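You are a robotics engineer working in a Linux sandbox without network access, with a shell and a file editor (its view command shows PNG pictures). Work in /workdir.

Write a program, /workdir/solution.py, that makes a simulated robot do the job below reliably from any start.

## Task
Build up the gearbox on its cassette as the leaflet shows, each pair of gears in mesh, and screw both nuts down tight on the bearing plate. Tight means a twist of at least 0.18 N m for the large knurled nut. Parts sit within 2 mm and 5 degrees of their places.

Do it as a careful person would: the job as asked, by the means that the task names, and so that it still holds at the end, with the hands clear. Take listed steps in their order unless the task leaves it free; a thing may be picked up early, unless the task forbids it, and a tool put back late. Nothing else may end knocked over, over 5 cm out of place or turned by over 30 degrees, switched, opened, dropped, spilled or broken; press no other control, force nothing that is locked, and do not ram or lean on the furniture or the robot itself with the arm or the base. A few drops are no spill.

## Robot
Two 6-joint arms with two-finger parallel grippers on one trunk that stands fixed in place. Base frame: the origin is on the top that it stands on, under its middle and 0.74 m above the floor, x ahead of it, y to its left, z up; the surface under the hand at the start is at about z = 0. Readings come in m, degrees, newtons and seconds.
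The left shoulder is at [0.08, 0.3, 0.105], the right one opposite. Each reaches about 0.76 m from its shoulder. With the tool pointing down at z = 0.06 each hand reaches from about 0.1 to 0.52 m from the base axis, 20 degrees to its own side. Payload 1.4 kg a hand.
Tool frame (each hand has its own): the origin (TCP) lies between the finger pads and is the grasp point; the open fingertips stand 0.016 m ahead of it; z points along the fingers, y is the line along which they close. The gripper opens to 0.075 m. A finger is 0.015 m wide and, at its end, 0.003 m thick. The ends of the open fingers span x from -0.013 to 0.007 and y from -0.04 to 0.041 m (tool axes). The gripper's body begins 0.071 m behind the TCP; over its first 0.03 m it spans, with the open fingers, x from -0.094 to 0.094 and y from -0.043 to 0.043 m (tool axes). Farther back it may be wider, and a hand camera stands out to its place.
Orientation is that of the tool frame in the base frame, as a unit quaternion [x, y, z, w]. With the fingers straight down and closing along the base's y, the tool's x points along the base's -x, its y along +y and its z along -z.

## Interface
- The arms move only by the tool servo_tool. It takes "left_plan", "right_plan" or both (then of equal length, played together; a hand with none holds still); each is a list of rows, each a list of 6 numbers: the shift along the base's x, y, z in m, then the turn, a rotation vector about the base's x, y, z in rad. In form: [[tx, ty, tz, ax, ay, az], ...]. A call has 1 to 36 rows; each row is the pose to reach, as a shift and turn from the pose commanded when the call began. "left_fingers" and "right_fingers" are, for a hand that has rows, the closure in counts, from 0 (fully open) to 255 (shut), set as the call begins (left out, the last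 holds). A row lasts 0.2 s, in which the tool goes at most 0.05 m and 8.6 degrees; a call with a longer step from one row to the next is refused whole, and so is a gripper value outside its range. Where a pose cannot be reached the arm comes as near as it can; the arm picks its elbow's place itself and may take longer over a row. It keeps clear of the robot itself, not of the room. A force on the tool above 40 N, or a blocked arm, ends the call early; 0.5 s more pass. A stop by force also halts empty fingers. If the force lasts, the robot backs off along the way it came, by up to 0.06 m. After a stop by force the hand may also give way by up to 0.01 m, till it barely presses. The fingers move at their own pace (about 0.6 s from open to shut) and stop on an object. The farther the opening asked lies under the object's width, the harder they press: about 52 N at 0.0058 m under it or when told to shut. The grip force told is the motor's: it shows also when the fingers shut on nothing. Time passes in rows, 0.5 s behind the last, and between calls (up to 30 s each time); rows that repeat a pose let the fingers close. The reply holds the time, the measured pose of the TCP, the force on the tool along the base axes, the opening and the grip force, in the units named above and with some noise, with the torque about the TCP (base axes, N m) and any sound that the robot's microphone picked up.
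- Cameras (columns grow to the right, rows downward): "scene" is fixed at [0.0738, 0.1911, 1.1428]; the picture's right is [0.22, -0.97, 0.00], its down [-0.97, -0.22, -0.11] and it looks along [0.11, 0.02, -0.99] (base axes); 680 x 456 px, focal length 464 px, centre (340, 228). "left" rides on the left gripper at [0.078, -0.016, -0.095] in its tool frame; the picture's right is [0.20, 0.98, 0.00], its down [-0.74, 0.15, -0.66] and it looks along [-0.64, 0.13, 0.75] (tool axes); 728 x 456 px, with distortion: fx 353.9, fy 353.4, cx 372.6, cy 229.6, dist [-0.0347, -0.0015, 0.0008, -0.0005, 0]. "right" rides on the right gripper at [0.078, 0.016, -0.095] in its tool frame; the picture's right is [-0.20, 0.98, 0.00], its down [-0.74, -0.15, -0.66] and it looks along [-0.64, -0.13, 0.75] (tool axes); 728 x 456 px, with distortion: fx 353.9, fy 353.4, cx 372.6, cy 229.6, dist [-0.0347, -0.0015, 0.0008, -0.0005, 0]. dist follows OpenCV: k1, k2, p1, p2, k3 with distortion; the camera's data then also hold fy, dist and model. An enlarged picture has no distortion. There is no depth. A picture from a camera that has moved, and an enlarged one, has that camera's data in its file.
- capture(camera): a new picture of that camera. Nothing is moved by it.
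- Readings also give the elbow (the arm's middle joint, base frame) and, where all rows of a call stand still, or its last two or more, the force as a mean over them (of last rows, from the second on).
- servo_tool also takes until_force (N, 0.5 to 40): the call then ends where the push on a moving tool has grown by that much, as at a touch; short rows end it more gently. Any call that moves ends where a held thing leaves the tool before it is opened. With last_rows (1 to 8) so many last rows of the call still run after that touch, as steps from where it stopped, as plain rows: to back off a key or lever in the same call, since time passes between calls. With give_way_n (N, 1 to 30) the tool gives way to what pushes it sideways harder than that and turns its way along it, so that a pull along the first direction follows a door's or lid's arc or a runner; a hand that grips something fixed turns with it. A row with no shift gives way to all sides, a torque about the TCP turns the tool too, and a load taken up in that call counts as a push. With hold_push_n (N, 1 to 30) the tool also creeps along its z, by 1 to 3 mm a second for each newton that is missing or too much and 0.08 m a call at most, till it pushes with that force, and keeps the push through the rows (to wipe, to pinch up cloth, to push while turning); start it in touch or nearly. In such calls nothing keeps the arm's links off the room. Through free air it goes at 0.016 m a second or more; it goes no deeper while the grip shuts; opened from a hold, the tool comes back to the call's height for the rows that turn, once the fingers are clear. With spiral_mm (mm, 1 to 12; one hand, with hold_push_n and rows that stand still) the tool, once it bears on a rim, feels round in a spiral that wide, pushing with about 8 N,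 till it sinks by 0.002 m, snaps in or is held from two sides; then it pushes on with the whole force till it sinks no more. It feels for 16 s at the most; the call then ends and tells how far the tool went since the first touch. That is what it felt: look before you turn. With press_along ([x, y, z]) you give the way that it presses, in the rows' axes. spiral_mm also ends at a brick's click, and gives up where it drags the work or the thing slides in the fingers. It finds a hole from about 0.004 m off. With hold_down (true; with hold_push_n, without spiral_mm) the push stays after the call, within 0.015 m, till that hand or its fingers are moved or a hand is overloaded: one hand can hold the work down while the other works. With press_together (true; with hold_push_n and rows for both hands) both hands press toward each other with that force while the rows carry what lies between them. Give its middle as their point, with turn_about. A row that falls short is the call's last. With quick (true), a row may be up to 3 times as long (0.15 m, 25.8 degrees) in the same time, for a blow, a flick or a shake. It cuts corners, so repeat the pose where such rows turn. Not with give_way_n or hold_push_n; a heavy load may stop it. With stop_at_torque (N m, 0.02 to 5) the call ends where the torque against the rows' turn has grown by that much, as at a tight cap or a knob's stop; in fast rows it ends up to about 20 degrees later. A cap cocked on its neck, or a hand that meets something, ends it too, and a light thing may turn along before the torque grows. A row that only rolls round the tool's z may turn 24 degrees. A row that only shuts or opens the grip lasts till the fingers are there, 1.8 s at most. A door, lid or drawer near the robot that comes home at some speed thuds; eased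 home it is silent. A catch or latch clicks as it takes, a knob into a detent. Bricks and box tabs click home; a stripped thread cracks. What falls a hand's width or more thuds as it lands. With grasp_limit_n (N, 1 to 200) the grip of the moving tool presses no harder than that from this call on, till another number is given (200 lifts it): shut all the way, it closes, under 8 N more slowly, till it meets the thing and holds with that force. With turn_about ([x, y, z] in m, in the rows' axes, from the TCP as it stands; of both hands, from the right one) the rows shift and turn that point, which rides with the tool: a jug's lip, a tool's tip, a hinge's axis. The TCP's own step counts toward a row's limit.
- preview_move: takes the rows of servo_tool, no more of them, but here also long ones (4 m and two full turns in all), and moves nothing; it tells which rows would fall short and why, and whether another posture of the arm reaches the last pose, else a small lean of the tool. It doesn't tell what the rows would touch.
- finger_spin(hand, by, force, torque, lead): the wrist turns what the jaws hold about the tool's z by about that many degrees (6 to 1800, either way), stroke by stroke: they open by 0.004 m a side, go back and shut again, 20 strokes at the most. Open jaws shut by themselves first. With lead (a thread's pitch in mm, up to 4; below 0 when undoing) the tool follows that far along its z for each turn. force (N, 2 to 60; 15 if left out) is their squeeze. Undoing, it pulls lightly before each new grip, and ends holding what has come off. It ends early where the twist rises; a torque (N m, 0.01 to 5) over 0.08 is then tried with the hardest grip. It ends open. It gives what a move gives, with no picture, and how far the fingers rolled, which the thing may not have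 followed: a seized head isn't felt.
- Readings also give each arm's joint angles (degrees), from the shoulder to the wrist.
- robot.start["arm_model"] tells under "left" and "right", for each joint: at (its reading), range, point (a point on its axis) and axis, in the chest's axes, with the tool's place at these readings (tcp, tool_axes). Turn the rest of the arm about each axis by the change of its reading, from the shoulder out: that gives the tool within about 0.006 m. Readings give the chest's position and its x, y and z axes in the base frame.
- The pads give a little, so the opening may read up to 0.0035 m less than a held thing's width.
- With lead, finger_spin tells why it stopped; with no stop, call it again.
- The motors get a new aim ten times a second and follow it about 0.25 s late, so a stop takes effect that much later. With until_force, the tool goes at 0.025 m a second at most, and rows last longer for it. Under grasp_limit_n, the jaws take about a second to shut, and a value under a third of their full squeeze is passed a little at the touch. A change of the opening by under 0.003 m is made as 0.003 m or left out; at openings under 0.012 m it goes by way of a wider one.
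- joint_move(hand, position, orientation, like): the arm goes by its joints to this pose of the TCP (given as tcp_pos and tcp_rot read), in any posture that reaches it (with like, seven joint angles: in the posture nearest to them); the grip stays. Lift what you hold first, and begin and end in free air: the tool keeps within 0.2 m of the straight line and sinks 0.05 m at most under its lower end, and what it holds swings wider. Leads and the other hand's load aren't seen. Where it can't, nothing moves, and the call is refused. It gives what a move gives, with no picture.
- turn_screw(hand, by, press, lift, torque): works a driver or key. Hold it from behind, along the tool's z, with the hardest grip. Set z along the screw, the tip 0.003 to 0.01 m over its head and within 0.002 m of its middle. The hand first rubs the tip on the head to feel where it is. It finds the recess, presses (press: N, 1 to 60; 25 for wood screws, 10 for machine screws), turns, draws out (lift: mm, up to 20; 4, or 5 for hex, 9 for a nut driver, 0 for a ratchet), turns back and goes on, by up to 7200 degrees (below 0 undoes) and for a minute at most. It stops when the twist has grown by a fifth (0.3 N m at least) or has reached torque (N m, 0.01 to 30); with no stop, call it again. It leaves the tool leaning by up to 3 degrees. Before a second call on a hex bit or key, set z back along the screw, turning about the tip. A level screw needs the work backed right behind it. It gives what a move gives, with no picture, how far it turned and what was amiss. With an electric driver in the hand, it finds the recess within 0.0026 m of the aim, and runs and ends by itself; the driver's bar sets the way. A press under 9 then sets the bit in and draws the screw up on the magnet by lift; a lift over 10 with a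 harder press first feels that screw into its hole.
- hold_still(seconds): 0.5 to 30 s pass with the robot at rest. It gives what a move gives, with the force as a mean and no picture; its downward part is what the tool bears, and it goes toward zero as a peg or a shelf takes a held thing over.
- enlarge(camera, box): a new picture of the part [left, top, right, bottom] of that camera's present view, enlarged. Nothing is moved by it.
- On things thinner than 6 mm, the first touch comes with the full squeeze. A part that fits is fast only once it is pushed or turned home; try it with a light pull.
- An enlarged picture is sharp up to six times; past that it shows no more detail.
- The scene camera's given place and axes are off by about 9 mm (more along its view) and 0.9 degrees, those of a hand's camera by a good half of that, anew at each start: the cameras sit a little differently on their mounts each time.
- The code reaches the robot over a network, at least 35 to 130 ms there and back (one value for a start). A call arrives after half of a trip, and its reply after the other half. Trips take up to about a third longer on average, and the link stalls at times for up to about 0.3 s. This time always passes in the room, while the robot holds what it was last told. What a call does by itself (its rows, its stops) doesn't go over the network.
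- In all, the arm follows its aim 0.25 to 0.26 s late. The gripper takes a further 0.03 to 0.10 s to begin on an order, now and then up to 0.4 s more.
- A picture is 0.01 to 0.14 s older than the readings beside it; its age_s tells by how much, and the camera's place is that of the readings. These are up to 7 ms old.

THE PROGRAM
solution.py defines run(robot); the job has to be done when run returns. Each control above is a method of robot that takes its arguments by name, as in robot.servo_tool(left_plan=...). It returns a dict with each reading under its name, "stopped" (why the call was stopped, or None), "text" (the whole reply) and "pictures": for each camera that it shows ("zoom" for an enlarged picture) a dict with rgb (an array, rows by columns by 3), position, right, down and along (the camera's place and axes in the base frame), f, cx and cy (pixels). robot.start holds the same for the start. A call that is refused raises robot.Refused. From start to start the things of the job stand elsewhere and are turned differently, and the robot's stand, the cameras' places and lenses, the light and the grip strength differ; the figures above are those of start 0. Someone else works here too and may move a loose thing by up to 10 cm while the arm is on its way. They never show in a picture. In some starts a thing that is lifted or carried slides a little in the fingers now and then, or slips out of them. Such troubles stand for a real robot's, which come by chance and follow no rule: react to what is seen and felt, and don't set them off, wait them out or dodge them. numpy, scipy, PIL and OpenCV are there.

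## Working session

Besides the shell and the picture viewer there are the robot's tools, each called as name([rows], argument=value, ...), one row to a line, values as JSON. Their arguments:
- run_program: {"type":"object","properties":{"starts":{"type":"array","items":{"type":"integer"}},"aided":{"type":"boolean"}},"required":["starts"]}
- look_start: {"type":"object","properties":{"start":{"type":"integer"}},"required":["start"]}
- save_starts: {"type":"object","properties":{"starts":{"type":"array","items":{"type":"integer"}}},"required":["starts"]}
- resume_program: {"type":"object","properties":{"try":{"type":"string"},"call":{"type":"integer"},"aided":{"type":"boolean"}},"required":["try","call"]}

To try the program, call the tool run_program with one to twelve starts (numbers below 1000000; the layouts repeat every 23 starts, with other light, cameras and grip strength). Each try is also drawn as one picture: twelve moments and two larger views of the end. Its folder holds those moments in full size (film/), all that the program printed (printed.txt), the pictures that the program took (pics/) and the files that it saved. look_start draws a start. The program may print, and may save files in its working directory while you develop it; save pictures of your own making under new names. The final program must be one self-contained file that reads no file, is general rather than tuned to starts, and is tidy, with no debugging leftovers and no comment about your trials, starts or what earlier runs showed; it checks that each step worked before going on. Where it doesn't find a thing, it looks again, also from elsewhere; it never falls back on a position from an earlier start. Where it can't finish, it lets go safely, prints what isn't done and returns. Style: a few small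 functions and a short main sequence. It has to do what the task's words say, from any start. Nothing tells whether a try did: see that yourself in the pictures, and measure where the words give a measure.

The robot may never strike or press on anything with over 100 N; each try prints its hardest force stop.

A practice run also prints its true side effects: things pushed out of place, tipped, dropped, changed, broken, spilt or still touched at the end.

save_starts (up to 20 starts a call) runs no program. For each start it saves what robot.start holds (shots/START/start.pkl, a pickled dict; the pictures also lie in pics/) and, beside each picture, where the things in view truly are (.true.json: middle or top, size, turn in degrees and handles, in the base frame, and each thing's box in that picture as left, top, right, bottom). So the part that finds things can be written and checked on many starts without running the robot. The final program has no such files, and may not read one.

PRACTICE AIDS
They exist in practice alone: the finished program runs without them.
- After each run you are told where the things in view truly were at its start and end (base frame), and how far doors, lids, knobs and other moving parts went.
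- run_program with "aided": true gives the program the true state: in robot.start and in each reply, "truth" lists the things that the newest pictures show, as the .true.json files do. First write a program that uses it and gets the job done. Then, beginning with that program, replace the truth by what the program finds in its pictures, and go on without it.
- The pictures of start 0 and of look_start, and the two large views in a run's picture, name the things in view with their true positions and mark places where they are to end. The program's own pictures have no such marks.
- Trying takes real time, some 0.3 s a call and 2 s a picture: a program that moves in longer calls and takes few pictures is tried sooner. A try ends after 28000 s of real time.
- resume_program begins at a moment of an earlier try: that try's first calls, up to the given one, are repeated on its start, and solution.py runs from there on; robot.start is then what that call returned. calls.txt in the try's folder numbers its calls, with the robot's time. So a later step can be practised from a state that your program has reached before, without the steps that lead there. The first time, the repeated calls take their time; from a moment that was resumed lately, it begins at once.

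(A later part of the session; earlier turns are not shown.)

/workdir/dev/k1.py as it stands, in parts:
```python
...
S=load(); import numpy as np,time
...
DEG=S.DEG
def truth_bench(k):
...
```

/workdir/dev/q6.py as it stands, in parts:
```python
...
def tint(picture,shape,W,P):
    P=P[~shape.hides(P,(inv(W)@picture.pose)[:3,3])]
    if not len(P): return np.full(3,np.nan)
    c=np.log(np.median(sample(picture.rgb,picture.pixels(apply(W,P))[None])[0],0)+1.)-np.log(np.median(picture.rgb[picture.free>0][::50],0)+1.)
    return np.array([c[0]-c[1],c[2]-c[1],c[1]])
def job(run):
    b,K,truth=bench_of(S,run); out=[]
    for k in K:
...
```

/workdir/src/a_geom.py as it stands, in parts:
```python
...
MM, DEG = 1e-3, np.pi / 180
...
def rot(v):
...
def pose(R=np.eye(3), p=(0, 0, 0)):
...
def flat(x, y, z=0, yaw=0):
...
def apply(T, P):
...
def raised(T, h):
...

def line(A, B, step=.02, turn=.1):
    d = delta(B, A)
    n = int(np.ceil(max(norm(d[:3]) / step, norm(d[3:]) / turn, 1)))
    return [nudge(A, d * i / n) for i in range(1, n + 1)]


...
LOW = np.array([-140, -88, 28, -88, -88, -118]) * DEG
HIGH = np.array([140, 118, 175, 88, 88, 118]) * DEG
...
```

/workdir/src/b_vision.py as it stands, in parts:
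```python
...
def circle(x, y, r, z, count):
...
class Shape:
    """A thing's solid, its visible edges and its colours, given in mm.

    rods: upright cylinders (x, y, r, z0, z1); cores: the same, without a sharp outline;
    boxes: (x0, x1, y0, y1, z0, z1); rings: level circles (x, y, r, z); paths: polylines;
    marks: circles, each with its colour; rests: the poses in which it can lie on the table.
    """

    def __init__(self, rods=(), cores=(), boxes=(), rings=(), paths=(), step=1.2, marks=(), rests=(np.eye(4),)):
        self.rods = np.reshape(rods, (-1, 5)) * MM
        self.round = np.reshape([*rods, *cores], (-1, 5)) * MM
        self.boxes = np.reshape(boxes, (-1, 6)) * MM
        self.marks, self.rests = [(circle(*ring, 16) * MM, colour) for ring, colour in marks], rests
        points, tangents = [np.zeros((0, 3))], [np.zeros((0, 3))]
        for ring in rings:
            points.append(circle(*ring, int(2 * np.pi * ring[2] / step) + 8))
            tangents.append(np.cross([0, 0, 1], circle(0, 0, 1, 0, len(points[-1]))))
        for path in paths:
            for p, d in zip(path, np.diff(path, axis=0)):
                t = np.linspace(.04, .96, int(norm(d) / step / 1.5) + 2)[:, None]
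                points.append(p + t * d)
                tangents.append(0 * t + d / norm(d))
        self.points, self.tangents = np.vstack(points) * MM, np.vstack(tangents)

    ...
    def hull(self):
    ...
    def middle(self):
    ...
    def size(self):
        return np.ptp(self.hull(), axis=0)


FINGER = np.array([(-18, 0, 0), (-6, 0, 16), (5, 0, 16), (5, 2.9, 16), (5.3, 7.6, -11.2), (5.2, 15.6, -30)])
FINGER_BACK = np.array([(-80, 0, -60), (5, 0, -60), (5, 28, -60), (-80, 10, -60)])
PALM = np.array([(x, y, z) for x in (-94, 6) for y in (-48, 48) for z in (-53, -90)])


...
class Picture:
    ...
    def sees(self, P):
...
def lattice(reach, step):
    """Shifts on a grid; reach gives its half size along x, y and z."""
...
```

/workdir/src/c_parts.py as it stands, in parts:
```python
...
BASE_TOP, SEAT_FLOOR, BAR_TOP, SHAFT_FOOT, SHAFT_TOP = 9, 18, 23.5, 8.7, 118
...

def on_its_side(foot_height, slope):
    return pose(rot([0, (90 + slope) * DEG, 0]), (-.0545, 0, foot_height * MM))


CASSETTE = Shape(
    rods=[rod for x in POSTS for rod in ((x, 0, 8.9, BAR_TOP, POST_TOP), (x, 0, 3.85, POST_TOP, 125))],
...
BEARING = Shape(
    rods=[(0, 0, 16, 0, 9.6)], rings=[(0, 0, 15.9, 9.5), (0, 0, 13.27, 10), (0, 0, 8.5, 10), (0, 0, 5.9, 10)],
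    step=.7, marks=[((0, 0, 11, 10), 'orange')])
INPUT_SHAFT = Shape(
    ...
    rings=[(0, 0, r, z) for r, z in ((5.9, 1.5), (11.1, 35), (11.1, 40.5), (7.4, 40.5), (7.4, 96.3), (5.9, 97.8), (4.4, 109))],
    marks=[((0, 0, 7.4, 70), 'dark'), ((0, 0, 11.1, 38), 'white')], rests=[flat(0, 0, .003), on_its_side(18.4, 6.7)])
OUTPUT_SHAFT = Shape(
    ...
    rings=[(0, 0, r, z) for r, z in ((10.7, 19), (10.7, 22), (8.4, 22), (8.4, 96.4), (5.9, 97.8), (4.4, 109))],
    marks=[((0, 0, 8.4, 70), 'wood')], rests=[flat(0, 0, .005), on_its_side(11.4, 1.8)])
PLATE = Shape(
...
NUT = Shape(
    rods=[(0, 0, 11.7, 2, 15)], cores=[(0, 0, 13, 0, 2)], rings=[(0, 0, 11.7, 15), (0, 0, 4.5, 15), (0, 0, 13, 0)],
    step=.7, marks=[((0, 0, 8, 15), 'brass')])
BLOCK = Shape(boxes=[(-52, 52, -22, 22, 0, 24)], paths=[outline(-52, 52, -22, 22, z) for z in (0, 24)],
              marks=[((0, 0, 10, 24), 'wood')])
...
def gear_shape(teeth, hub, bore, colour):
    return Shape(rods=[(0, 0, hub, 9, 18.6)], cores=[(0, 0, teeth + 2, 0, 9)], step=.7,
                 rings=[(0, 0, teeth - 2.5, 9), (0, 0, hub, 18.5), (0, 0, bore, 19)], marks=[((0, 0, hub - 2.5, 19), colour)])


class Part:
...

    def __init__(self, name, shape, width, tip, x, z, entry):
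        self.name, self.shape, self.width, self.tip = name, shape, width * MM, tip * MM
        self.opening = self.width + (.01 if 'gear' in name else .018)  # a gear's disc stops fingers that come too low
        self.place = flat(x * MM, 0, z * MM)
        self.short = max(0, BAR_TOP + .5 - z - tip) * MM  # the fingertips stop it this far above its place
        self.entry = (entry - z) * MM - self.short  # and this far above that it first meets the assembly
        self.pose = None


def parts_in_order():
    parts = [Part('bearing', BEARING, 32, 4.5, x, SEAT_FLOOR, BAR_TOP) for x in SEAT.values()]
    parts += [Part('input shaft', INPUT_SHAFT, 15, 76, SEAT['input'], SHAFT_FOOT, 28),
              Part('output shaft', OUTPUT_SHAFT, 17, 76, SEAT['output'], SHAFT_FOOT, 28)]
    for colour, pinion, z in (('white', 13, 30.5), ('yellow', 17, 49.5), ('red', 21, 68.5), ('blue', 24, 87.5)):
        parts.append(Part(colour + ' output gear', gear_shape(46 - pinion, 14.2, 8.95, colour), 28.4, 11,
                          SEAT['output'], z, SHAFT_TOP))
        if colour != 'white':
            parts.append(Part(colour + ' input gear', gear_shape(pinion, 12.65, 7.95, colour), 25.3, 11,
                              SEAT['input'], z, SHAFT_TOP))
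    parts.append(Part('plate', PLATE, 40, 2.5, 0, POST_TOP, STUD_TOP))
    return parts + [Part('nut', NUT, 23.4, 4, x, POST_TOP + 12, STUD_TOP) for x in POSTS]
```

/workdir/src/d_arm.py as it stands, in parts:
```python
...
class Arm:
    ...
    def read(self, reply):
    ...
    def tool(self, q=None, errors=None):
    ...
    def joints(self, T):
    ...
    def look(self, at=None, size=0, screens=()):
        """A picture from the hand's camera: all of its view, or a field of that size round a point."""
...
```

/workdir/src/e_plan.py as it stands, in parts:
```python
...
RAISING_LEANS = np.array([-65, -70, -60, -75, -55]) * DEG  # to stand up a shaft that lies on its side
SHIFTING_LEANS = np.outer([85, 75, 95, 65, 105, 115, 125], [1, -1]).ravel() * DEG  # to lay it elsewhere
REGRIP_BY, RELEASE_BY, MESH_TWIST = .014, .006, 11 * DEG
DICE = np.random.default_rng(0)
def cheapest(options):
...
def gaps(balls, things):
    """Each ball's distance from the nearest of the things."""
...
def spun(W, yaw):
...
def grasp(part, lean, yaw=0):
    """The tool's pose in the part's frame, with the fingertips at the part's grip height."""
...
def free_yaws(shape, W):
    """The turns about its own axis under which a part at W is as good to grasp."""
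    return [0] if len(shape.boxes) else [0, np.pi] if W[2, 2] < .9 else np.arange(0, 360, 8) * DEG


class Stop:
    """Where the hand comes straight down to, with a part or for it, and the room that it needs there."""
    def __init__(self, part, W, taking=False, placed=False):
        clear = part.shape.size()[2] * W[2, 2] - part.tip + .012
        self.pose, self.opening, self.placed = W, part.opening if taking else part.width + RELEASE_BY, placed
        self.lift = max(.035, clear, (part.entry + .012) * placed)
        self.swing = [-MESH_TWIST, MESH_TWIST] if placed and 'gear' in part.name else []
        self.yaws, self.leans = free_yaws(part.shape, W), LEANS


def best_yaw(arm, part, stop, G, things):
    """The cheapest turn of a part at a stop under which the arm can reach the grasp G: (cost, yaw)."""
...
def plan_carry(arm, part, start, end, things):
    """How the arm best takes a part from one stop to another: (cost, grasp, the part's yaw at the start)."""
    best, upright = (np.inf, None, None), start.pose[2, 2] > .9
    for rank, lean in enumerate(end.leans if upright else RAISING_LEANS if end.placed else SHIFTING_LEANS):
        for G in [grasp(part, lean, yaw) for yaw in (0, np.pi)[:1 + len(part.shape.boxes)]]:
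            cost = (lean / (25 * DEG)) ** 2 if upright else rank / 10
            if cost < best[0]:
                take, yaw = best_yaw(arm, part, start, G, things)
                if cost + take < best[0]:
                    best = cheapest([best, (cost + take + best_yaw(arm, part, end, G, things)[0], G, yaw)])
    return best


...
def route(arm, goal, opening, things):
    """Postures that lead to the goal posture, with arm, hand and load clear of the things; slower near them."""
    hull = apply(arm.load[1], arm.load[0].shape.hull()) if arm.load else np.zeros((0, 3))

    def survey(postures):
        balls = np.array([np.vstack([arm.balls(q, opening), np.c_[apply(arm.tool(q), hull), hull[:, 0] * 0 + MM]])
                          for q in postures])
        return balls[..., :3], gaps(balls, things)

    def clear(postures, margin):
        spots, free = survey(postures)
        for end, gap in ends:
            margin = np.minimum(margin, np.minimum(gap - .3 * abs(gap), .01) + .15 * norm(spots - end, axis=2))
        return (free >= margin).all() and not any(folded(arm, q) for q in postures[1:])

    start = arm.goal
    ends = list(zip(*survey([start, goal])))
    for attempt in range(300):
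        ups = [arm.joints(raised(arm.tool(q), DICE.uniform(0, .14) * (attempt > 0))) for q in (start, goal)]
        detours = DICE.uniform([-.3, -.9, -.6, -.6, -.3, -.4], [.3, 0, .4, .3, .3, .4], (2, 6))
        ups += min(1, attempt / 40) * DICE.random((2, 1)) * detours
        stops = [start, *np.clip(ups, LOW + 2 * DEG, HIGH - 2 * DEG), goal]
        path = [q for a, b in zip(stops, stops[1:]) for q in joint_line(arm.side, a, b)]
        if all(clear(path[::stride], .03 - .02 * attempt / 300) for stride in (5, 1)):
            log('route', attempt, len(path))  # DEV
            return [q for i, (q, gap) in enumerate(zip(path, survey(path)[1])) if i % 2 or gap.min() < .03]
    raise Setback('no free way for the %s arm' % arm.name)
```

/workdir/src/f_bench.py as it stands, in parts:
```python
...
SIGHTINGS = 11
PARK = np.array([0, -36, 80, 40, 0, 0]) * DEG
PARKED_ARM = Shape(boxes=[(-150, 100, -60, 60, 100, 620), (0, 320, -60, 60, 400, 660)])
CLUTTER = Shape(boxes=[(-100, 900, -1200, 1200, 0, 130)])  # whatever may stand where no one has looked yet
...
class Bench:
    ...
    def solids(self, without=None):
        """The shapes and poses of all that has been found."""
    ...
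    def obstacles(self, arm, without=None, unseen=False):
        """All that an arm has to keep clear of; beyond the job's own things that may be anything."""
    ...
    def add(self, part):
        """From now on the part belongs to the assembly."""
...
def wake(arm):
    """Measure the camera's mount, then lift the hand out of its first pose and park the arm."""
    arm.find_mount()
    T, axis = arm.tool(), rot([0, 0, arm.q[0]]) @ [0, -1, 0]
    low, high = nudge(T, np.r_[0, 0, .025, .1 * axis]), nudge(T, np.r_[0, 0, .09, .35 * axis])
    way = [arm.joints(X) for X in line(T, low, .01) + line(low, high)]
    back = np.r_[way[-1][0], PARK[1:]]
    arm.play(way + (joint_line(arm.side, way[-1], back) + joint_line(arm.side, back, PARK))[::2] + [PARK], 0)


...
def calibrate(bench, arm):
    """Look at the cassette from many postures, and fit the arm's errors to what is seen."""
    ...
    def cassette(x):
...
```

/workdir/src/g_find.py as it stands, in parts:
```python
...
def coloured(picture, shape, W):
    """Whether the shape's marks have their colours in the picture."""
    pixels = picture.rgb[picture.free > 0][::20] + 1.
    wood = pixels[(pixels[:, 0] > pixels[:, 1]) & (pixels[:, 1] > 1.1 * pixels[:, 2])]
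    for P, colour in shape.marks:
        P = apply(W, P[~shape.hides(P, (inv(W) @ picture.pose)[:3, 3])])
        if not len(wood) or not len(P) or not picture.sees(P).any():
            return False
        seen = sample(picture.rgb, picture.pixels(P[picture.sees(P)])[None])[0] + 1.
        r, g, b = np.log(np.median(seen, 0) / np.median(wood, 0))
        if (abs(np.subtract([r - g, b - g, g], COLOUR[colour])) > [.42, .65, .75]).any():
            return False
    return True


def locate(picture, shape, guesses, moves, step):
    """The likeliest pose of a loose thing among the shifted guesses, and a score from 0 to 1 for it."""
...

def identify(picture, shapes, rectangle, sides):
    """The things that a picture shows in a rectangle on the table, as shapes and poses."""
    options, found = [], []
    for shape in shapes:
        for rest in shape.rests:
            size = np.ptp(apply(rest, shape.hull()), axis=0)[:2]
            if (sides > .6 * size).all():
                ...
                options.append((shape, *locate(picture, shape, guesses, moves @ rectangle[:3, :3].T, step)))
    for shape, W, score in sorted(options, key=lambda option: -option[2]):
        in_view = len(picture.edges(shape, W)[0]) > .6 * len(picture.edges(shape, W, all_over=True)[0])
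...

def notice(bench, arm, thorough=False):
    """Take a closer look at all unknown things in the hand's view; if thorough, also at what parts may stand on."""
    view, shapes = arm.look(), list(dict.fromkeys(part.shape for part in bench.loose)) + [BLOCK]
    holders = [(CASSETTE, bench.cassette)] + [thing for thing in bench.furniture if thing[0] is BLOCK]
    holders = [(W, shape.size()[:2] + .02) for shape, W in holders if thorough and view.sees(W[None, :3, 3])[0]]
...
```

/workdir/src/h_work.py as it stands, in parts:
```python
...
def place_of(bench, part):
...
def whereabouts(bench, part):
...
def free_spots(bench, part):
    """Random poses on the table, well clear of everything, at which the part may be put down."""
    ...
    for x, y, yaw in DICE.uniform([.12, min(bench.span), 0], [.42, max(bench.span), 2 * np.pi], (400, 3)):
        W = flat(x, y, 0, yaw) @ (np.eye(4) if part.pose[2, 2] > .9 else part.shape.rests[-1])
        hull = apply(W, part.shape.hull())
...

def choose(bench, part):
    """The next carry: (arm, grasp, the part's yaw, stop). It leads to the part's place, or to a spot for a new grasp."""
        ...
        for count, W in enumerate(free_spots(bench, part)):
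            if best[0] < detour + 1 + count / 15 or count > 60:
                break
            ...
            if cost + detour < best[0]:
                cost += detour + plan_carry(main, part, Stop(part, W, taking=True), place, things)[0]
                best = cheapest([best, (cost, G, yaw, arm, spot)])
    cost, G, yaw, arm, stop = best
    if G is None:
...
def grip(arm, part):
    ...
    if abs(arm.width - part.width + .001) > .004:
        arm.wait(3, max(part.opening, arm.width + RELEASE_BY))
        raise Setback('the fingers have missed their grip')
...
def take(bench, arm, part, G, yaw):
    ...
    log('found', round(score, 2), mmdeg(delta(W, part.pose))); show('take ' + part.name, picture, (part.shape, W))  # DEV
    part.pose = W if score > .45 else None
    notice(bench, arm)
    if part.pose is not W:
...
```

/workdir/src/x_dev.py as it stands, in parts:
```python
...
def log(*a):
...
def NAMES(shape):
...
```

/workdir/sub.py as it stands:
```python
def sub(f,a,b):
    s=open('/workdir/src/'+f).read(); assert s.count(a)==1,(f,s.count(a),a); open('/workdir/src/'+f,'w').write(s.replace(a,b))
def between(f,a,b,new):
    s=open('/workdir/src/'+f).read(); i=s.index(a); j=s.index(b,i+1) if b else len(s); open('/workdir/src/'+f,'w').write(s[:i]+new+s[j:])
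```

```bash
cd /workdir; for s in 40 41 42 43 44 45 46 47 48 51 52 54; do echo "$s $(grep '^tighten' runs/035_start$s/log.txt | cut -c9- | tr -d ' \n' | sed 's/0\././g')"; done; echo; grep -H "stopped\|heard" runs/035_start*/log.txt | grep -v stop_at_torque | sed -E 's/runs.035_//; s/ +/ /g; s/err \[[^]]*\]//; s/; the commanded pose.*//' | cut -c1-220
```

```text
40 [.34,.26,.27,.32,.38,.36,.41,.45,.51,.5][.25,.27,.3,.35,.35,.43,.46,.51,.57,.58]
41 [.23,.26,.3,.3,.33,.32,.28,.31,.27,.28][.22,.27,.33,.39,.42,.4,.42,.33,.28,.32]
42 [.22,.35,.38,.36,.39,.39,.46,.44,.28,.32][.25,.33,.38,.53,.47,.44,.44,.44,.38,.31]
43 [.16,.27,.36,.31,.35,.43,.46,.47,.54,.55][.23,.35,.4,.5,.45,.41,.37,.37,.31,.28]
44 [.15,.35,.22,.28,.23,.24,.16,.18,.28,.32][.2,.3,.35,.36,.31,.26,.18,.22,.21,.24]
45 
46 [.13,.23,.26,.29,.39,.38,.43,.38,.35,.33][.23,.27,.3,.31,.35,.43,.41,.54,.49,.52]
47 [.17,.27,.19,.27,.3,.27,.35,.38,.42,.45][.19,.3,.32,.33,.35,.3,.31,.3,.26,.28]
48 [.17,.23,.24,.21,.27,.28,.33,.32,.41,.39][.15,.33,.37,.38,.4,.29,.3,.33,.31,.31]
51 [.17,.3,.33,.45,.44,.53,.54,.5,.42,.36][.19,.46,.39,.34,.31,.26,.19,.18,.26,.3]
52 [.22,.4,.4,.37,.36,.27,.32,.32,.48,.53][.25,.44,.45,.48,.42,.36,.42,.46,.51,.61]
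54 [.15,.24,.23,.27,.32,.33,.35,.35,.43,.42][.21,.27,.29,.22,.35,.34,.32,.3,.29,.35]

start40/log.txt: t413.5 l [282.41 405.98 274.03]  F [-1. 0.2 -0.8] w0.0 g 45.1 {'left_fingers': 255} heard: thud | stopped in row 19 (left hand): the held thing left the tool
start40/log.txt:SETBACK the left arm was stopped on its way
start43/log.txt: t231.1 l [352.78 496.6 54.8 ]  F [-0.8 0.5 -1.9] w0.0 g 42.6 stopped in row 3 (left hand): the held thing left the tool
start44/log.txt: t571.5 r [ 334.31 -444.53 160.43]  F [-0.1 0.2 0. ] w0.0 g 39.4 heard: thud | stopped in row 11 (right hand): the held thing left the tool
start44/log.txt:SETBACK the right arm was stopped on its way
start45/log.txt: t769.0 l [268.96 -50.58 121.04]  F [ 0.4 -1.2 1.7] w0.0 g 44.1 stopped in row 6 (left hand): the held thing left the tool
start45/log.txt:SETBACK the left arm was stopped on its way
start45/log.txt: t794.4 l [420.55 89.61 283.78]  F [-0.9 0.1 -0.4] w0.0 g 43.8 heard: thud | stopped in row 15 (left hand): the held thing left the tool
start45/log.txt:SETBACK the left arm was stopped on its way
```

```bash
cd /workdir; n=$(grep -n "===== nut" runs/035_start45/log.txt | head -1 | cut -d: -f1); sed -n "$n,$((n+52))p" runs/035_start45/log.txt | grep -v "miss" | sed -E 's/ +/ /g; s/err \[[^]]*\]//' | cut -c1-170; echo; n=$(grep -n "held thing" runs/035_start44/log.txt | head -1 | cut -d: -f1); sed -n "$((n-5)),$((n+14))p" runs/035_start44/log.txt | grep -v "miss" | sed -E 's/ +/ /g; s/err \[[^]]*\]//' | cut -c1-170; sed -n 1,6p runs/035_start40/log.txt | sed -E 's/ +/ /g; s/err \[[^]]*\]//' | cut -c1-170
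```

```text
===== nut call 449 t 722.8 cpu 92
choose nut left cost 5.1 lean 20 [ 0.16 -0.13]
route 1 28
 t730.6 l [486.73 22.03 58.98]  F [ 2.1 -0.8 -0.3] w41.6 g 0.0 {'left_fingers': 114} 
found 0.57 [-1.93 -1.66 -2.3 -0.03 -0.05 0. ]
 t732.0 l [485.04 20.31 56.25]  F [ 6.9 -2.5 1.3] w41.6 g 0.1 
 t733.8 l [484.74 19.79 31.33]  F [ 2.5 -1.6 0.8] w41.6 g 0.1 
 t734.9 l [485.14 18.94 25.62]  F [-1. 1.1 0. ] w41.6 g 0.1 
 t735.9 l [486.15 17.97 23.04]  F [0.2 0. 1.1] w41.6 g 0.0 
 t737.0 l [484.86 19.5 19.2 ]  F [ 0.9 -0.2 1. ] w41.6 g 0.0 
 t738.6 l [484.86 19.29 19.3 ]  F [-0.5 1.5 0.1] w23.6 g 58.3 {'left_fingers': 255} 
 t739.9 l [483.59 20.28 46.17]  F [-6.8 4.9 -2. ] w23.6 g 57.8 
in hand 0.68 [-0.83 0.41 0.02 -0.21 0.04 0. ]
route 2 33
 t746.0 l [ 161. -123.36 50.47]  F [ 1.3 -2.3 -0.1] w23.6 g 58.2 
in hand 0.68 [-0.04 0.02 0.06 -0.09 0.03 0. ]
 t748.0 l [ 160.62 -123.92 32.12]  F [-0.9 0. 0.4] w23.6 g 57.9 
 t749.1 l [ 162.34 -123.46 25.03]  F [ 1. -2.8 0.9] w23.6 g 58.6 
 t750.1 l [ 162.56 -124.34 23.93]  F [-0.3 0. 0.4] w23.6 g 57.8 
 t751.1 l [ 163.59 -124.1 22.94]  F [ 0.6 -0.6 0.2] w23.6 g 58.1 
 t752.4 l [ 164.01 -124.27 21.55]  F [ 0.7 -1.3 5.2] w23.6 g 58.2 
 t753.2 l [ 163.7 -124.38 22.05]  F [ 0.2 0.3 -0.5] w23.6 g 58.2 relax 
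 t754.5 l [ 163.8 -124.38 22.05]  F [-0.4 -0.4 0.8] w29.6 g 0.1 {'left_fingers': 155} 
 t755.7 l [ 162.86 -122.1 48.76]  F [ 0.6 0.8 -2.4] w29.6 g 0.1 
choose nut left cost 1.3 lean 10 placed
route 0 6
 t758.6 l [ 164.21 -124.72 55.78]  F [-1.3 3.8 0. ] w41.6 g 0.0 {'left_fingers': 114} 
found 0.6 [-0.72 0.79 0.51 -0.06 -0.03 -0. ]
 t760.0 l [ 164.29 -125.44 56.82]  F [ 1.5 -5.2 1.3] w41.6 g 0.0 
 t761.8 l [ 164.06 -126.86 35.45]  F [0.3 0.1 1. ] w41.6 g 0.1 
 t762.8 l [ 163.53 -126.07 25.28]  F [ 0.5 -0.9 1.6] w41.6 g 0.2 
 t763.9 l [ 163.1 -125.59 21.05]  F [ 0.3 -0.3 0.8] w41.6 g 0.1 
 t765.6 l [ 163.51 -125.38 20.84]  F [-0.1 1.8 1.7] w23.6 g 57.5 {'left_fingers': 255} 
 t766.9 l [ 162.73 -122.7 48.54]  F [-0.4 1.3 -2. ] w23.6 g 58.3 
in hand 0.63 [-1.29 0.35 0.13 -0.01 -0.33 0. ]
route 3 43
 t769.0 l [268.96 -50.58 121.04]  F [ 0.4 -1.2 1.7] w0.0 g 44.1 stopped in row 6 (left hand): the held thing left the tool; the commanded pose is now the measured one
 t769.9 l [268.76 -50.68 120.91]  F [ 0.1 0.2 -0.3] w0.0 g 44.3 relax 
SETBACK the left arm was stopped on its way
 t770.9 l [268.76 -50.68 120.91]  F [ 0.7 -0.5 -0.4] w0.0 g 43.9 
route 0 34
 t776.2 l [278.93 54.26 310.38]  F [ 0.5 -1.3 0.9] w0.0 g 44.7 {'left_fingers': 255} 

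 t566.5 r [ 220.54 -615.22 27.16]  F [-0.6 2.1 -0.1] w27.1 g 51.0 {'right_fingers': 255} 
 t567.8 r [ 220.04 -611.16 55. ]  F [ 0.1 -0.2 -1.9] w27.1 g 51.2 
in hand 0.67 [-0.87 -0.26 0.75 -0.23 -0.54 0. ]
route 5 36
 t571.5 r [ 334.31 -444.53 160.43]  F [-0.1 0.2 0. ] w0.0 g 39.4 heard: thud | stopped in row 11 (right hand): the held thing left the tool; the commanded pose is now the
 t572.4 r [ 334.22 -444.63 160.53]  F [ 1. 0. -0.4] w0.0 g 39.3 relax 
SETBACK the right arm was stopped on its way
 t573.4 r [ 334.22 -444.63 160.43]  F [-0.1 -0.3 -0.3] w0.0 g 39.3 
route 0 33
 t578.5 r [ 334.31 -420. 315.23]  F [1.1 0.4 0.6] w0.0 g 39.2 {'right_fingers': 255} 
view 0 [-40.04 -16.35 88.42 69.95 -14.35 79. ]
 identified blueOUT 0.78 [ 324.63 -489.93 -1.38] 1.0
choose blue output gear right cost 0.4 lean 10 placed
route 0 30
 t583.6 r [ 322.59 -489.3 62.84]  F [ 0. -0.4 0.7] w38.9 g 0.1 {'right_fingers': 124} 
found 0.66 [-0.6 2.67 1.47 0.06 0.05 -0. ]
 t584.8 r [ 322.57 -486.8 63.25]  F [ 0.8 -1.1 0.2] w38.9 g 0.0 
 t586.6 r [ 322.23 -485.38 39.57]  F [-0.7 -0.3 1.3] w38.9 g 0.2 
mount left 0.92 [-1.48 -2.89 -4.09 0.23 0.11 -0.13]
 t5.4 l [295.5 301.7 501.2]  F [-0.5 -0.8 0.2] w10.7 g 60.3 {'left_fingers': 255} 
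mount right 0.89 [-4.09 -0.06 -2.78 0.12 0.01 -0.18]
 t10.8 r [ 293.7 -300.6 516.9]  F [-0.2 -1.5 1.9] w0.0 g 37.3 {'right_fingers': 255} 
===== survey call 4 t 10.8 cpu 1
route 0 61
```

```bash
cd /workdir; n=$(grep -n "t776.2" runs/035_start45/log.txt | head -1 | cut -d: -f1); sed -n "$n,$((n+40))p" runs/035_start45/log.txt | grep -v "miss" | sed -E 's/ +/ /g; s/err \[[^]]*\]//' | cut -c1-150 | head -34; grep -n "identified NUT" runs/035_start45/log.txt | tail -5
```

```text
 t776.2 l [278.93 54.26 310.38]  F [ 0.5 -1.3 0.9] w0.0 g 44.7 {'left_fingers': 255} 
view 0 [-64.92 -6.1 79.87 76.18 -19.86 79.67]
 identified NUT 0.65 [216.36 -85.42 0.23] 1.0
choose nut left cost 1.3 lean 10 placed
route 0 25
 t781.5 l [216.84 -83.11 55.54]  F [-1. 3.6 -1.6] w41.6 g 0.0 {'left_fingers': 114} 
found 0.62 [-1.75 -0.18 0.16 -0.04 -0.03 -0. ]
 t783.0 l [215.73 -83.33 56.03]  F [ 0.7 -1.4 1.3] w41.6 g 0.1 
 t784.9 l [214.73 -82.46 32.82]  F [-0.4 0.8 0.5] w41.6 g 0.1 
 t785.9 l [215.04 -83.23 26.28]  F [0.1 0.2 0.5] w41.6 g 0.1 
 t787.0 l [214.11 -82.84 20.81]  F [-0.3 -1.4 1.5] w41.6 g 0.2 
 t788.6 l [214.01 -82.54 20.89]  F [-0.4 1.3 -0.7] w23.4 g 58.0 {'left_fingers': 255} 
 t789.9 l [213.85 -80.38 46.63]  F [-1.1 1.8 -2.1] w23.4 g 58.5 
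in hand 0.6 [-0.72 0.36 -0.07 -0.12 -0.09 0. ]
route 2 57
 t794.4 l [420.55 89.61 283.78]  F [-0.9 0.1 -0.4] w0.0 g 43.8 heard: thud | stopped in row 15 (left hand): the held thing left the tool; the commande
 t795.3 l [420.35 89.41 283.78]  F [-0.2 0. 0.7] w0.0 g 44.0 relax 
SETBACK the left arm was stopped on its way
 t796.3 l [420.35 89.41 283.78]  F [-0.6 0.4 -1.1] w0.0 g 44.4 
route 0 38
 t801.8 l [335.03 267.18 299.18]  F [1. 0.1 1.7] w0.0 g 43.6 {'left_fingers': 255} 
view 0 [ 22.56 -28.42 112.07 60.47 41.68 -108.22]
assembly 0.83 [ 0.68 0.34 1.8 0.06 -0.07 0.09]
seat nut 0.06 [ 0.16 -0.14 -0.11 0.11 0.13 0. ]
route 0 96
 t812.2 l [316.06 136.96 241.08]  F [-0.6 3.1 -2.7] w0.0 g 44.7 {'left_fingers': 255} 
 t815.6 l [281.72 20.65 290.67]  F [-0.1 2. -1.1] w0.0 g 44.4 {'left_fingers': 255} 
view 1 [-73.78 0.15 85.73 76.63 -40.42 107.02]
assembly 0.8 [ 0.68 -1.77 1.53 -0.22 -0.01 -0.06]
seat nut 0.02 [-0.02 0. 5.45 0.01 -0.02 0. ]
route 0 91
 t826.0 l [302.82 142.71 251.78]  F [ 1.4 -1.2 1.2] w0.0 g 44.0 {'left_fingers': 255} 
 t828.8 l [337.68 180.46 299.95]  F [ 1.4 -0.2 0.3] w0.0 g 44.2 {'left_fingers': 255} 
view 2 [ 4.17 -17.18 102.06 67.74 42.55 -107.27]
66:  identified NUT 0.55 [490.44  17.68   1.46] 1.0
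68:  identified NUT 0.56 [391.76 -75.15   1.09] 1.0
658:  identified NUT 0.65 [216.36 -85.42   0.23] 1.0
```

```bash
cd /workdir; grep -nE "identified|SETBACK|=====|^choose|^leaflet" runs/035_start40/log.txt | sed -E 's/ +/ /g' | cut -c1-110 | sed -n '14,44p'; n=$(grep -n "no free way" runs/035_start40/log.txt | head -1 | cut -d: -f1); sed -n "$((n-5)),$((n))p" runs/035_start40/log.txt | sed -E 's/ +/ /g; s/err \[[^]]*\]//' | cut -c1-150; ls runs/035_start40/film
```

```text
80: identified BEARING 0.83 [219. 432.84 3.83] 1.0
81: identified BLOCK 0.67 [238.61 584.85 3.07] 1.0
85: identified blueOUT 0.89 [ 241.68 -237.74 -1.96] 1.0
89: identified redIN 0.81 [202.32 320.41 -1.39] 1.0
90: identified BLOCK 0.83 [396.1 312.51 0.12] 1.0
95: identified BLOCK 0.85 [396.55 311.09 -0.02] 1.0
174: identified BLOCK 0.76 [394.01 312.28 -2.41] 1.0
188:SETBACK the left arm was stopped on its way
199: identified BLOCK 0.63 [311.93 605.64 3. ] 1.0
211: identified BLOCK 0.8 [396.31 311.7 -1.82] 1.0
218: identified BLOCK 0.83 [255.42 136.48 0. ] 1.0
219: identified BLOCK 0.81 [396.55 312.65 -0.29] 1.0
227: identified BLOCK 0.61 [252.14 72.66 0. ] 1.0
240: identified BLOCK 0.68 [161.79 585.34 -0.14] 1.0
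241: identified BLOCK 0.8 [394.36 312.28 -1.81] 1.0
251: identified BLOCK 0.82 [394.57 312.31 -2.71] 1.0
257: identified BLOCK 0.67 [394.75 312.29 -1.46] 1.0
262: identified BLOCK 0.72 [238.7 587.25 1.9 ] 1.0
274: identified INPUT_SHAFT 0.82 [171. 255.27 1.9 ] 1.0
279:===== bearing call 302 t 698.8 cpu 241
280:choose bearing left cost 0.9 lean 0 placed
312:===== bearing call 328 t 733.3 cpu 243
313:choose bearing left cost 1.5 lean 10 placed
349:===== input shaft call 354 t 773.1 cpu 250
350:choose input shaft left cost 0.4 lean 10 placed
407:===== output shaft call 392 t 826.1 cpu 252
434: identified BLOCK 0.69 [312.29 603.8 2.35] 1.0
440:SETBACK no free way for the left arm
463: identified BLOCK 0.8 [397.67 312.59 -0.99] 1.0
472: identified BLOCK 0.59 [235.66 587.01 -0.75] 1.0
482: identified BLOCK 0.84 [395.73 312.58 -0.99] 1.0
route 0 23
 t890.9 l [171.83 182.91 233.31]  F [ 0.2 -0.2 -0.3] w0.0 g 45.8 {'left_fingers': 255} 
view 6 [-79.56 -48. 116.12 82.79 -17.9 97.81]
assembly 0.8 [-1.1 0.42 -2.72 0.37 0.34 -0.07]
seat output shaft 0.19 [ 0.17 0.1 4.52 -0.02 0.45 0. ]
SETBACK no free way for the left arm
00_0s.png
01_67s.png
02_137s.png
03_220s.png
04_373s.png
05_592s.png
06_908s.png
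07_1204s.png
08_1485s.png
09_1742s.png
10_2143s.png
11_2569s.png
```

```bash
cd /workdir; grep -nE "identified|SETBACK|=====|^choose" runs/035_start40/log.txt | grep -v BLOCK | sed -E 's/ +/ /g' | cut -c1-110 | sed -n '22,34p'; python3 mont.py view/a.png 2 1 runs/035_start40/film/06_908s.png runs/035_start45/film/11*.png
```

```text
350:choose input shaft left cost 0.4 lean 10 placed
407:===== output shaft call 392 t 826.1 cpu 252
440:SETBACK no free way for the left arm
550:SETBACK the part was not found
653:SETBACK the part was not found
671:SETBACK no free way for the left arm
764:SETBACK the part was not found
814: identified OUTPUT_SHAFT 0.65 [400.64 605.42 13.3 ] -0.03
816:choose output shaft left cost 6.3 lean 85 [0.38 0.52]
848:choose output shaft left cost 2.5 lean 55 placed
884:===== white output gear call 967 t 1805.4 cpu 572
885:choose white output gear left cost 2.5 lean 20 placed
923:===== yellow output gear call 996 t 1850.2 cpu 574
```

View /workdir/view/a.png

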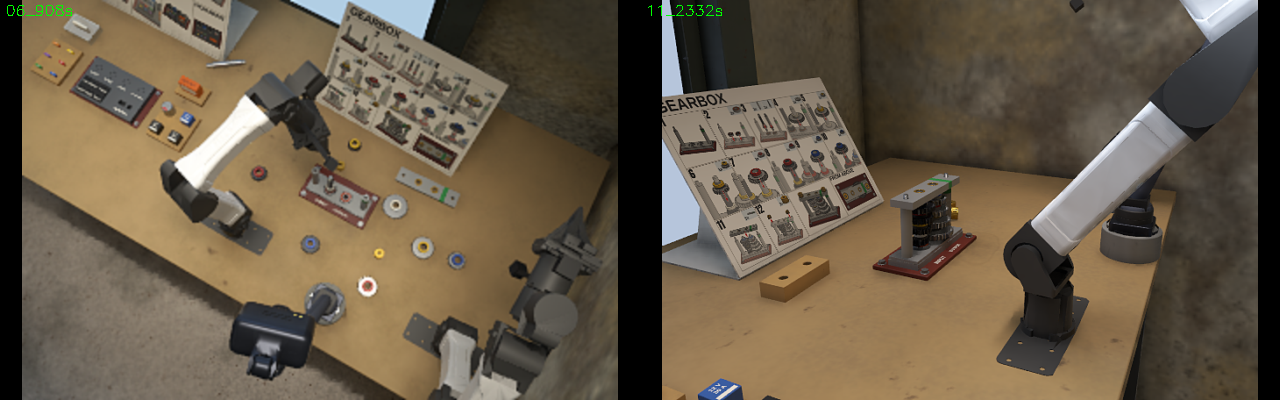

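```bash
cd /workdir; cp -r src old/src_035; python3 - <<'E'
from sub import *
# wake: fingers stay open
sub('f_bench.py',"[::2] + [PARK], 0)","[::2] + [PARK])")
# rests
sub('a_geom.py','''def line(A, B''','''def tilt_of(T):
    return np.arccos(np.clip(T[2, 2], -1, 1))


def upright(T):
    return tilt_of(T) < 25 * DEG


def line(A, B''')
sub('b_vision.py',"    marks: circles, each with its colour; rests: the poses in which it can lie on the table.\n","    marks: circles, each with its colour; tilts: the angles at which it can lie when it has tumbled.\n")
sub('b_vision.py',"marks=(), rests=(np.eye(4),)):","marks=(), tilts=()):")
sub('b_vision.py',"""        self.marks, self.rests = [(circle(*ring, 16) * MM, colour) for ring, colour in marks], rests
""","""        self.marks = [(circle(*ring, 16) * MM, colour) for ring, colour in marks]
        self.rests = [np.eye(4)] + [self.lying(tilt * DEG) for tilt in tilts]
""")
sub('b_vision.py','''        return np.ptp(self.hull(), axis=0)
''','''        return np.ptp(self.hull(), axis=0)

    def lying(self, tilt):
        """Its pose when it touches the table at the origin, tilted toward x."""
        R = rot([0, tilt, 0])
        return pose(R, [-R[0] @ self.middle(), 0, -(self.hull() @ R[2]).min()])
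''')
between('c_parts.py',"def on_its_side","CASSETTE = ","")
sub('c_parts.py',"rests=[flat(0, 0, .003), on_its_side(18.4, 6.7)])","tilts=[96.7])")
sub('c_parts.py',"rests=[flat(0, 0, .005), on_its_side(11.4, 1.8)])","tilts=[91.8])")
sub('c_parts.py',"""    rods=[(0, 0, 16, 0, 9.6)], rings=[(0, 0, 15.9, 9.5), (0, 0, 13.27, 10), (0, 0, 8.5, 10), (0, 0, 5.9, 10)],
    step=.7, marks=[((0, 0, 11, 10), 'orange')])""","""    rods=[(0, 0, 16, 0, 9.6)], rings=[(0, 0, 15.9, 9.5), (0, 0, 13.27, 10), (0, 0, 8.5, 10), (0, 0, 5.9, 10)],
    step=.7, marks=[((0, 0, 11, 10), 'orange')], tilts=[90])""")
sub('c_parts.py',"""    rods=[(0, 0, 11.7, 2, 15)], cores=[(0, 0, 13, 0, 2)], rings=[(0, 0, 11.7, 15), (0, 0, 4.5, 15), (0, 0, 13, 0)],
    step=.7, marks=[((0, 0, 8, 15), 'brass')])""","""    rods=[(0, 0, 11.7, 2, 15)], cores=[(0, 0, 13, 0, 2)],
    rings=[(0, 0, 11.7, 15), (0, 0, 4.5, 15), (0, 0, 13, 0), (0, 0, 4.5, 0)],
    step=.7, marks=[((0, 0, 8, z), 'brass') for z in (0, 15)], tilts=[96, 180])""")
sub('c_parts.py',"""                 rings=[(0, 0, teeth - 2.5, 9), (0, 0, hub, 18.5), (0, 0, bore, 19)], marks=[((0, 0, hub - 2.5, 19), colour)])""",
"""                 rings=[(0, 0, teeth - 2.5, 9), (0, 0, hub, 18.5), (0, 0, bore, 19), (0, 0, teeth - 2.5, 0), (0, 0, bore, 0)],
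                 marks=[((0, 0, hub - 2.5, 19), colour)], tilts=[90, 180])""")
between('c_parts.py',"    def __init__(self, name, shape, width","def parts_in_order",'''    def __init__(self, name, shape, width, tip, x, z, entry):
        self.name, self.shape, self.width, self.tip = name, shape, width * MM, tip * MM
        self.grips = [(self.width, self.tip), (shape.size()[0], .002)]  # as given, and across its whole width
        self.place = flat(x * MM, 0, z * MM)
        self.short = max(0, BAR_TOP + .5 - z - tip) * MM  # the fingertips stop it this far above its place
        self.entry = (entry - z) * MM - self.short  # and this far above that it first meets the assembly
        self.pose = None

    def choose_grip(self):
        """A gear is taken by its hub, but by its teeth when it has tumbled."""
        self.width, self.tip = self.grips['gear' in self.name and not upright(self.pose)]

    def opening(self):
        """Narrow for a gear, so that its disc stops fingers that come too low."""
        return self.width + (.01 if 'gear' in self.name else .018)


''')
sub('e_plan.py',"part.opening if taking","part.opening() if taking")
sub('h_work.py',"max(part.opening, ","max(part.opening(), ")
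sub('e_plan.py',"SHIFTING_LEANS = np.outer([85, 75, 95, 65, 105, 115, 125], [1, -1]).ravel() * DEG  # to lay it elsewhere\n",
 "ASIDE = np.array([0, -4, 4, -8, 8, -15, 15, -22, 22, -30, 30]) * DEG  # from the mean tilt of a tumbled part\n")
sub('e_plan.py',"[0, np.pi] if W[2, 2] < .9 else","[0, np.pi] if abs(W[2, 2]) < .9 else")
between('e_plan.py',"    best, upright = (np.inf","            if cost < best[0]:\n                take",'''    best, leans = (np.inf, None, None), [(lean, (lean / (25 * DEG)) ** 2) for lean in end.leans]
    if not (upright(start.pose) and upright(end.pose)):
        halfway = np.outer((tilt_of(start.pose) + tilt_of(end.pose)) / 2 + ASIDE, [1, -1]).ravel()
        leans = [(lean, rank / 10) for rank, lean in enumerate(RAISING_LEANS if end.placed else halfway)]
    for lean, cost in leans:
        for G in [grasp(part, lean, yaw) for yaw in (0, np.pi)[:1 + len(part.shape.boxes)]]:
''')
# route: lowest first, last resort by way of the parked posture
between('e_plan.py',"    for attempt in range(300):","        path = [",'''    for attempt in range(300):
        ups = [arm.joints(raised(arm.tool(q), min(1, attempt / 25) * DICE.uniform(0, .14))) for q in (start, goal)]
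        detours = DICE.uniform([-.3, -.9, -.6, -.6, -.3, -.4], [.3, 0, .4, .3, .3, .4], (2, 6))
        a, b = np.clip(ups + min(1, attempt / 60) * DICE.random((2, 1)) * detours, LOW + 2 * DEG, HIGH - 2 * DEG)
        between = [np.r_[q[0], PARK[1:5], q[5]] for q in (a, b) if attempt > 200]
        stops = [start, a, *between, b, goal]
''')
sub('f_bench.py',"PARK = np.array([0, -36, 80, 40, 0, 0]) * DEG\n","")
sub('e_plan.py',"DICE = ","PARK = np.array([0, -36, 80, 40, 0, 0]) * DEG\nDICE = ")
# identification of tumbled parts
between('g_find.py',"        if not len(wood) or","        seen = sample",'''        if not len(P):
            continue
        if not len(wood) or not picture.sees(P).any():
            return False
''')
between('g_find.py',"def identify","    for shape, W, score in sorted",'''def identify(picture, kinds, rectangle, sides):
    """The things that a picture shows in a rectangle on the table; kinds gives the shapes with their rests."""
    options, found = [], []
    for shape, rests in kinds.items():
        for rest in rests:
            size = np.sort(np.ptp(apply(rest, shape.hull()), axis=0)[:2])[::-1]
            if (sides > .6 * size).all():
                turns, step = ([0], .0015) if len(free_yaws(shape, rest)) > 2 else (np.arange(0, 360, 10) * DEG, .003)
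                moves = lattice((*(sides - size).clip(0) / 2 + .009, 0), max(step, sides.prod() ** .5 / 100))
                guesses = [spun(rectangle, turn) @ rest for turn in turns]
                options.append((shape, *locate(picture, shape, guesses, moves @ rectangle[:3, :3].T, step)))
    log('  options', [(NAMES(s), round(tilt_of(W) / DEG), round(c, 2)) for s, W, c in sorted(options, key=lambda o: -o[2])[:4]], picture.n)  # DEV
''')
sub('g_find.py',"""    view, shapes = arm.look(), list(dict.fromkeys(part.shape for part in bench.loose)) + [BLOCK]
""","""    view, kinds = arm.look(), {shape: shape.rests[:1] for shape in [part.shape for part in bench.loose] + [BLOCK]}
    kinds.update({part.shape: part.shape.rests for part in bench.loose
                  if part.pose is None and (bench.surveyed or 'shaft' in part.name)})
""")
sub('g_find.py',"identify(picture, shapes, rectangle","identify(picture, kinds, rectangle")
# choosing
sub('h_work.py',"(np.eye(4) if part.pose[2, 2] > .9 else part.shape.rests[-1])","part.shape.rests[round(tilt_of(part.pose) / (90 * DEG))]")
between('h_work.py',"def choose","            if best[0] < detour",'''def righted(part, W):
    """The next stop of a tumbled part: from upside down onto its side, from its side to where it tips upright."""
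    rest = part.shape.rests[1] if tilt_of(W) > 135 * DEG else part.shape.lying(30 * DEG)
    return Stop(part, flat(*apply(W, part.shape.middle())[:2], 0, np.arctan2(W[1, 2], W[0, 2])) @ rest)


def choose(bench, part):
    """The next carry: (arm, grasp, the part's yaw, stop). It leads on toward the part's place, or to a new grasp."""
    def onward(W):
        return place if upright(W) or 'shaft' in part.name else righted(part, W)

    part.choose_grip()
    main, start, place = bench.arms[0], whereabouts(bench, part), place_of(bench, part)
    things, stop = bench.obstacles(main, part), onward(part.pose)
    best, detour = (*plan_carry(main, part, start, stop, things), main, stop), 0
    for arm in bench.arms:
        detour += 20 if 'shaft' in part.name and upright(part.pose) else 3
        for count, W in enumerate(free_spots(bench, part)):
''')
sub('h_work.py',"Stop(part, W, taking=True), place, things)","Stop(part, W, taking=True), onward(W), things)")
sub('h_work.py',"        part.pose = W\n    finally:","        part.pose = W if upright(part.pose) else None\n    finally:")
E
grep -n "2, 2\]" src/[a-h]*.py; cd dev; cat > r2.py <<'E'
# offline: righting of tumbled parts at random spots
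from k1 import *
rng=np.random.default_rng(int(sys.argv[1]))
for trial in range(int(sys.argv[2])):
    k=int(rng.integers(23)); b=truth_bench(k); i=int(rng.choice([0,4,5,6,7,9,10,12,12,12,12]))
    for p in b.loose[:i]: b.add(p)
    p=b.loose[0]; r=int(rng.integers(1,len(p.shape.rests)))
    while True:
        W=S.flat(rng.uniform(.12,.48),b.cassette[1,3]+rng.uniform(-.3,.3),0,rng.uniform(0,6.3))@p.shape.rests[r]
        if S.gaps(np.c_[S.apply(W,p.shape.hull()),np.full(len(p.shape.hull()),.01)],b.solids(p)+[(S.STAND,np.eye(4))]).min()>0: break
    p.pose=W; o=''; t0=time.time()
    def go(arm,T,op):
        q=arm.joints(T); S.route(arm,q,op,b.obstacles(arm)); arm.goal=q
    try:
        for n in range(6):
            if S.upright(p.pose): break
            arm,G,yaw,stop=S.choose(b,p); st=S.whereabouts(b,p)
            go(arm,S.raised(S.spun(st.pose,yaw)@G,st.lift),st.opening); arm.load=(p,inv(G))
            c,y=S.best_yaw(arm,p,stop,G,b.obstacles(arm))
            go(arm,S.raised(S.spun(stop.pose,y),stop.lift)@G,p.width); arm.load=None; p.pose=stop.pose
            o+=' %s%d>%d(%.0f+%.0f)'%('' if arm is b.arms[0] else 'X',S.tilt_of(st.pose)/DEG+.5,S.tilt_of(stop.pose)/DEG+.5,S.best_yaw(arm,p,st,G,b.obstacles(arm,p))[0],c)
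            if S.tilt_of(p.pose)<.6: break
    except S.Setback as e: o+='#'+str(e)
    print(k,p.name,W[:2,3],o,round(time.time()-t0),flush=True)
E
(timeout 500 python3 r2.py 1 14 > /tmp/r2a.txt 2>&1 &) ; sleep 2; timeout 500 python3 r2.py 2 14; sleep 20; cat /tmp/r2a.txt
```

```text
src/a_geom.py:52:    return np.arccos(np.clip(T[2, 2], -1, 1))
src/a_geom.py:87:    pitch = np.arctan2(M[0, 2], M[2, 2]) % (2 * np.pi)
src/e_plan.py:46:    return [0] if len(shape.boxes) else [0, np.pi] if abs(W[2, 2]) < .9 else np.arange(0, 360, 8) * DEG
src/e_plan.py:53:        clear = part.shape.size()[2] * W[2, 2] - part.tip + .012
src/g_find.py:70:            log('  identified', NAMES(shape), round(score, 2), W[:3, 3] * 1e3, round(W[2, 2], 2))  # DEV
src/h_work.py:56:    log('choose', part.name, arm.name, 'cost %.1f lean %.0f' % (cost, np.arccos(-G[2, 2]) / DEG), 'placed' if stop.placed else stop.pose[:2, 3])  # DEV
19 yellow output gear [ 0.42 -0.08]  X90>90(0+0) 90>30(1+1) 2
6 nut [ 0.19 -0.15]  180>180(1+0) 180>96(1+0) 96>96(0+0) 96>30(0+0) 17
4 nut [0.18 0.07]  96>96(0+0) 96>30(0+1) 2
12 nut [0.35 0.45]  96>30(1+1) 0
Traceback (most recent call last):
  File "/workdir/dev/r2.py", line 5, in <module>
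    k=int(rng.integers(23)); b=truth_bench(k); i=int(rng.choice([0,4,5,6,7,9,10,12,12,12,12]))
                               ~~~~~~~~~~~^^^
  File "/workdir/dev/k1.py", line 8, in truth_bench
    L=S.flat(*lf[0]['centre'][:2],0,lf[0]['yaw']*DEG); K=L@S.flat(0,-.319)
              ~~^^^
IndexError: list index out of rangeTraceback (most recent call last):
  File "/workdir/dev/r2.py", line 5, in <module>
    k=int(rng.integers(23)); b=truth_bench(k); i=int(rng.choice([0,4,5,6,7,9,10,12,12,12,12]))
                               ~~~~~~~~~~~^^^
  File "/workdir/dev/k1.py", line 8, in truth_bench
    L=S.flat(*lf[0]['centre'][:2],0,lf[0]['yaw']*DEG); K=L@S.flat(0,-.319)
              ~~^^^
IndexError: list index out of range
```

```bash
cd /workdir; python3 - <<'E'
from sub import *
between('h_work.py',"def righted","    cost, G, yaw, arm, stop = best",'''def righted(part, W):
    """The next stops of a tumbled part: from upside down onto its side, from its side to where it tips upright."""
    rest = part.shape.rests[1] if tilt_of(W) > 135 * DEG else part.shape.lying(30 * DEG)
    return [Stop(part, flat(*apply(W, part.shape.middle())[:2], 0, yaw * DEG) @ rest) for yaw in range(0, 360, 60)]


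def choose(bench, part):
    """The next carry: (arm, grasp, the part's yaw, stop). It leads on toward the part's place, or to a new grasp."""
    def onward(start):
        stops = [place] if upright(start.pose) or 'shaft' in part.name else righted(part, start.pose)
        return cheapest([(*plan_carry(main, part, start, stop, things), main, stop) for stop in stops])

    part.choose_grip()
    main, start, place = bench.arms[0], whereabouts(bench, part), place_of(bench, part)
    things = bench.obstacles(main, part)
    best, detour = onward(start), 0
    for arm in bench.arms:
        detour += 20 if 'shaft' in part.name and upright(part.pose) else 3
        for count, W in enumerate(free_spots(bench, part)):
            if best[0] < detour + 1 + count / 15 or count > 60:
                break
            calibrate(bench, arm)
            spot = Stop(part, W)
            cost, G, yaw = plan_carry(arm, part, start, spot, bench.obstacles(arm, part))
            if cost + detour < best[0]:
                best = cheapest([best, (cost + detour + onward(Stop(part, W, taking=True))[0], G, yaw, arm, spot)])
''')
s=open('dev/r2.py').read().replace("k=int(rng.integers(23));","k=int(rng.choice([j for j in range(23) if any(x['name']=='gearbox leaflet' for x in TRUTH[j])]));");open('dev/r2.py','w').write(s)
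E
cd dev; (timeout 500 python3 r2.py 1 14 > /tmp/r2a.txt 2>&1 &) ; sleep 2; timeout 500 python3 r2.py 2 14; sleep 30; cat /tmp/r2a.txt
```

```text
17 yellow output gear [0.42 0.06]  90>90(0+0) 90>30(1+0) 2
5 red output gear [ 0.16 -0.08]  180>90(0+0) 90>90(0+1) 90>30(0+0) 5
13 blue output gear [ 0.41 -0.45]  90>90(0+1) 90>30(0+0) 1
20 nut [0.4  0.05]  180>180(0+0) 180>96(1+0) 96>30(1+0) 32
22 white output gear [ 0.33 -0.08]  90>90(1+0) 90>30(0+0) 3
3 nut [0.16 0.2 ]  180>96(2+1) 96>96(0+0) 96>30(0+0) 8
13 blue input gear [ 0.14 -0.51]  180>90(0+0) 90>30(0+1) 4
11 yellow output gear [0.12 0.05]  180>90(1+1) 90>90(0+0) 90>30(0+0) 10
13 nut [ 0.14 -0.1 ]  180>96(1+1) 96>30(1+0) 5
2 yellow output gear [ 0.14 -0.02]  90>30(1+0) 1
16 blue output gear [ 0.17 -0.38]  180>90(3+1) 90>90(0+0) 90>30(0+0) 6
0 nut [0.33 0.11]  96>96(1+0) 96>30(1+0) 3
9 nut [0.19 0.18]  96>30(1+0) 1
1 nut [0.19 0.21]  96>30(0+0) 1
9 blue output gear [0.17 0.41]  180>90(1+1) 90>30(1+0) 5
22 nut [0.43 0.1 ]  96>96(0+0) 96>30(0+0) 3
1 bearing [0.41 0.11]  90>90(0+0) 90>30(0+0) 1
22 white output gear [0.19 0.02]  90>30(0+1) 0
7 bearing [0.29 0.4 ]  90>30(1+0) 0
5 white output gear [0.34 0.36]  180>90(0+0) 90>30(1+0) 3
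16 nut [0.36 0.01]  96>30(0+1) 1
0 nut [0.43 0.24]  96>96(0+0) 96>30(0+0) 3
22 nut [0.41 0.27]  96>30(1+0) 1
2 nut [ 0.4  -0.14]  X96>96(0+0) 96>30(1+0) 4
4 nut [0.44 0.09]  180>96(1+0) 96>96(1+0) 96>30(0+0) 5
19 nut [0.35 0.3 ]  96>30(1+0) 1
22 yellow input gear [0.34 0.34]  90>30(0+0) 0
4 nut [ 0.34 -0.17]  96>96(1+0) 96>30(0+0) 5
```

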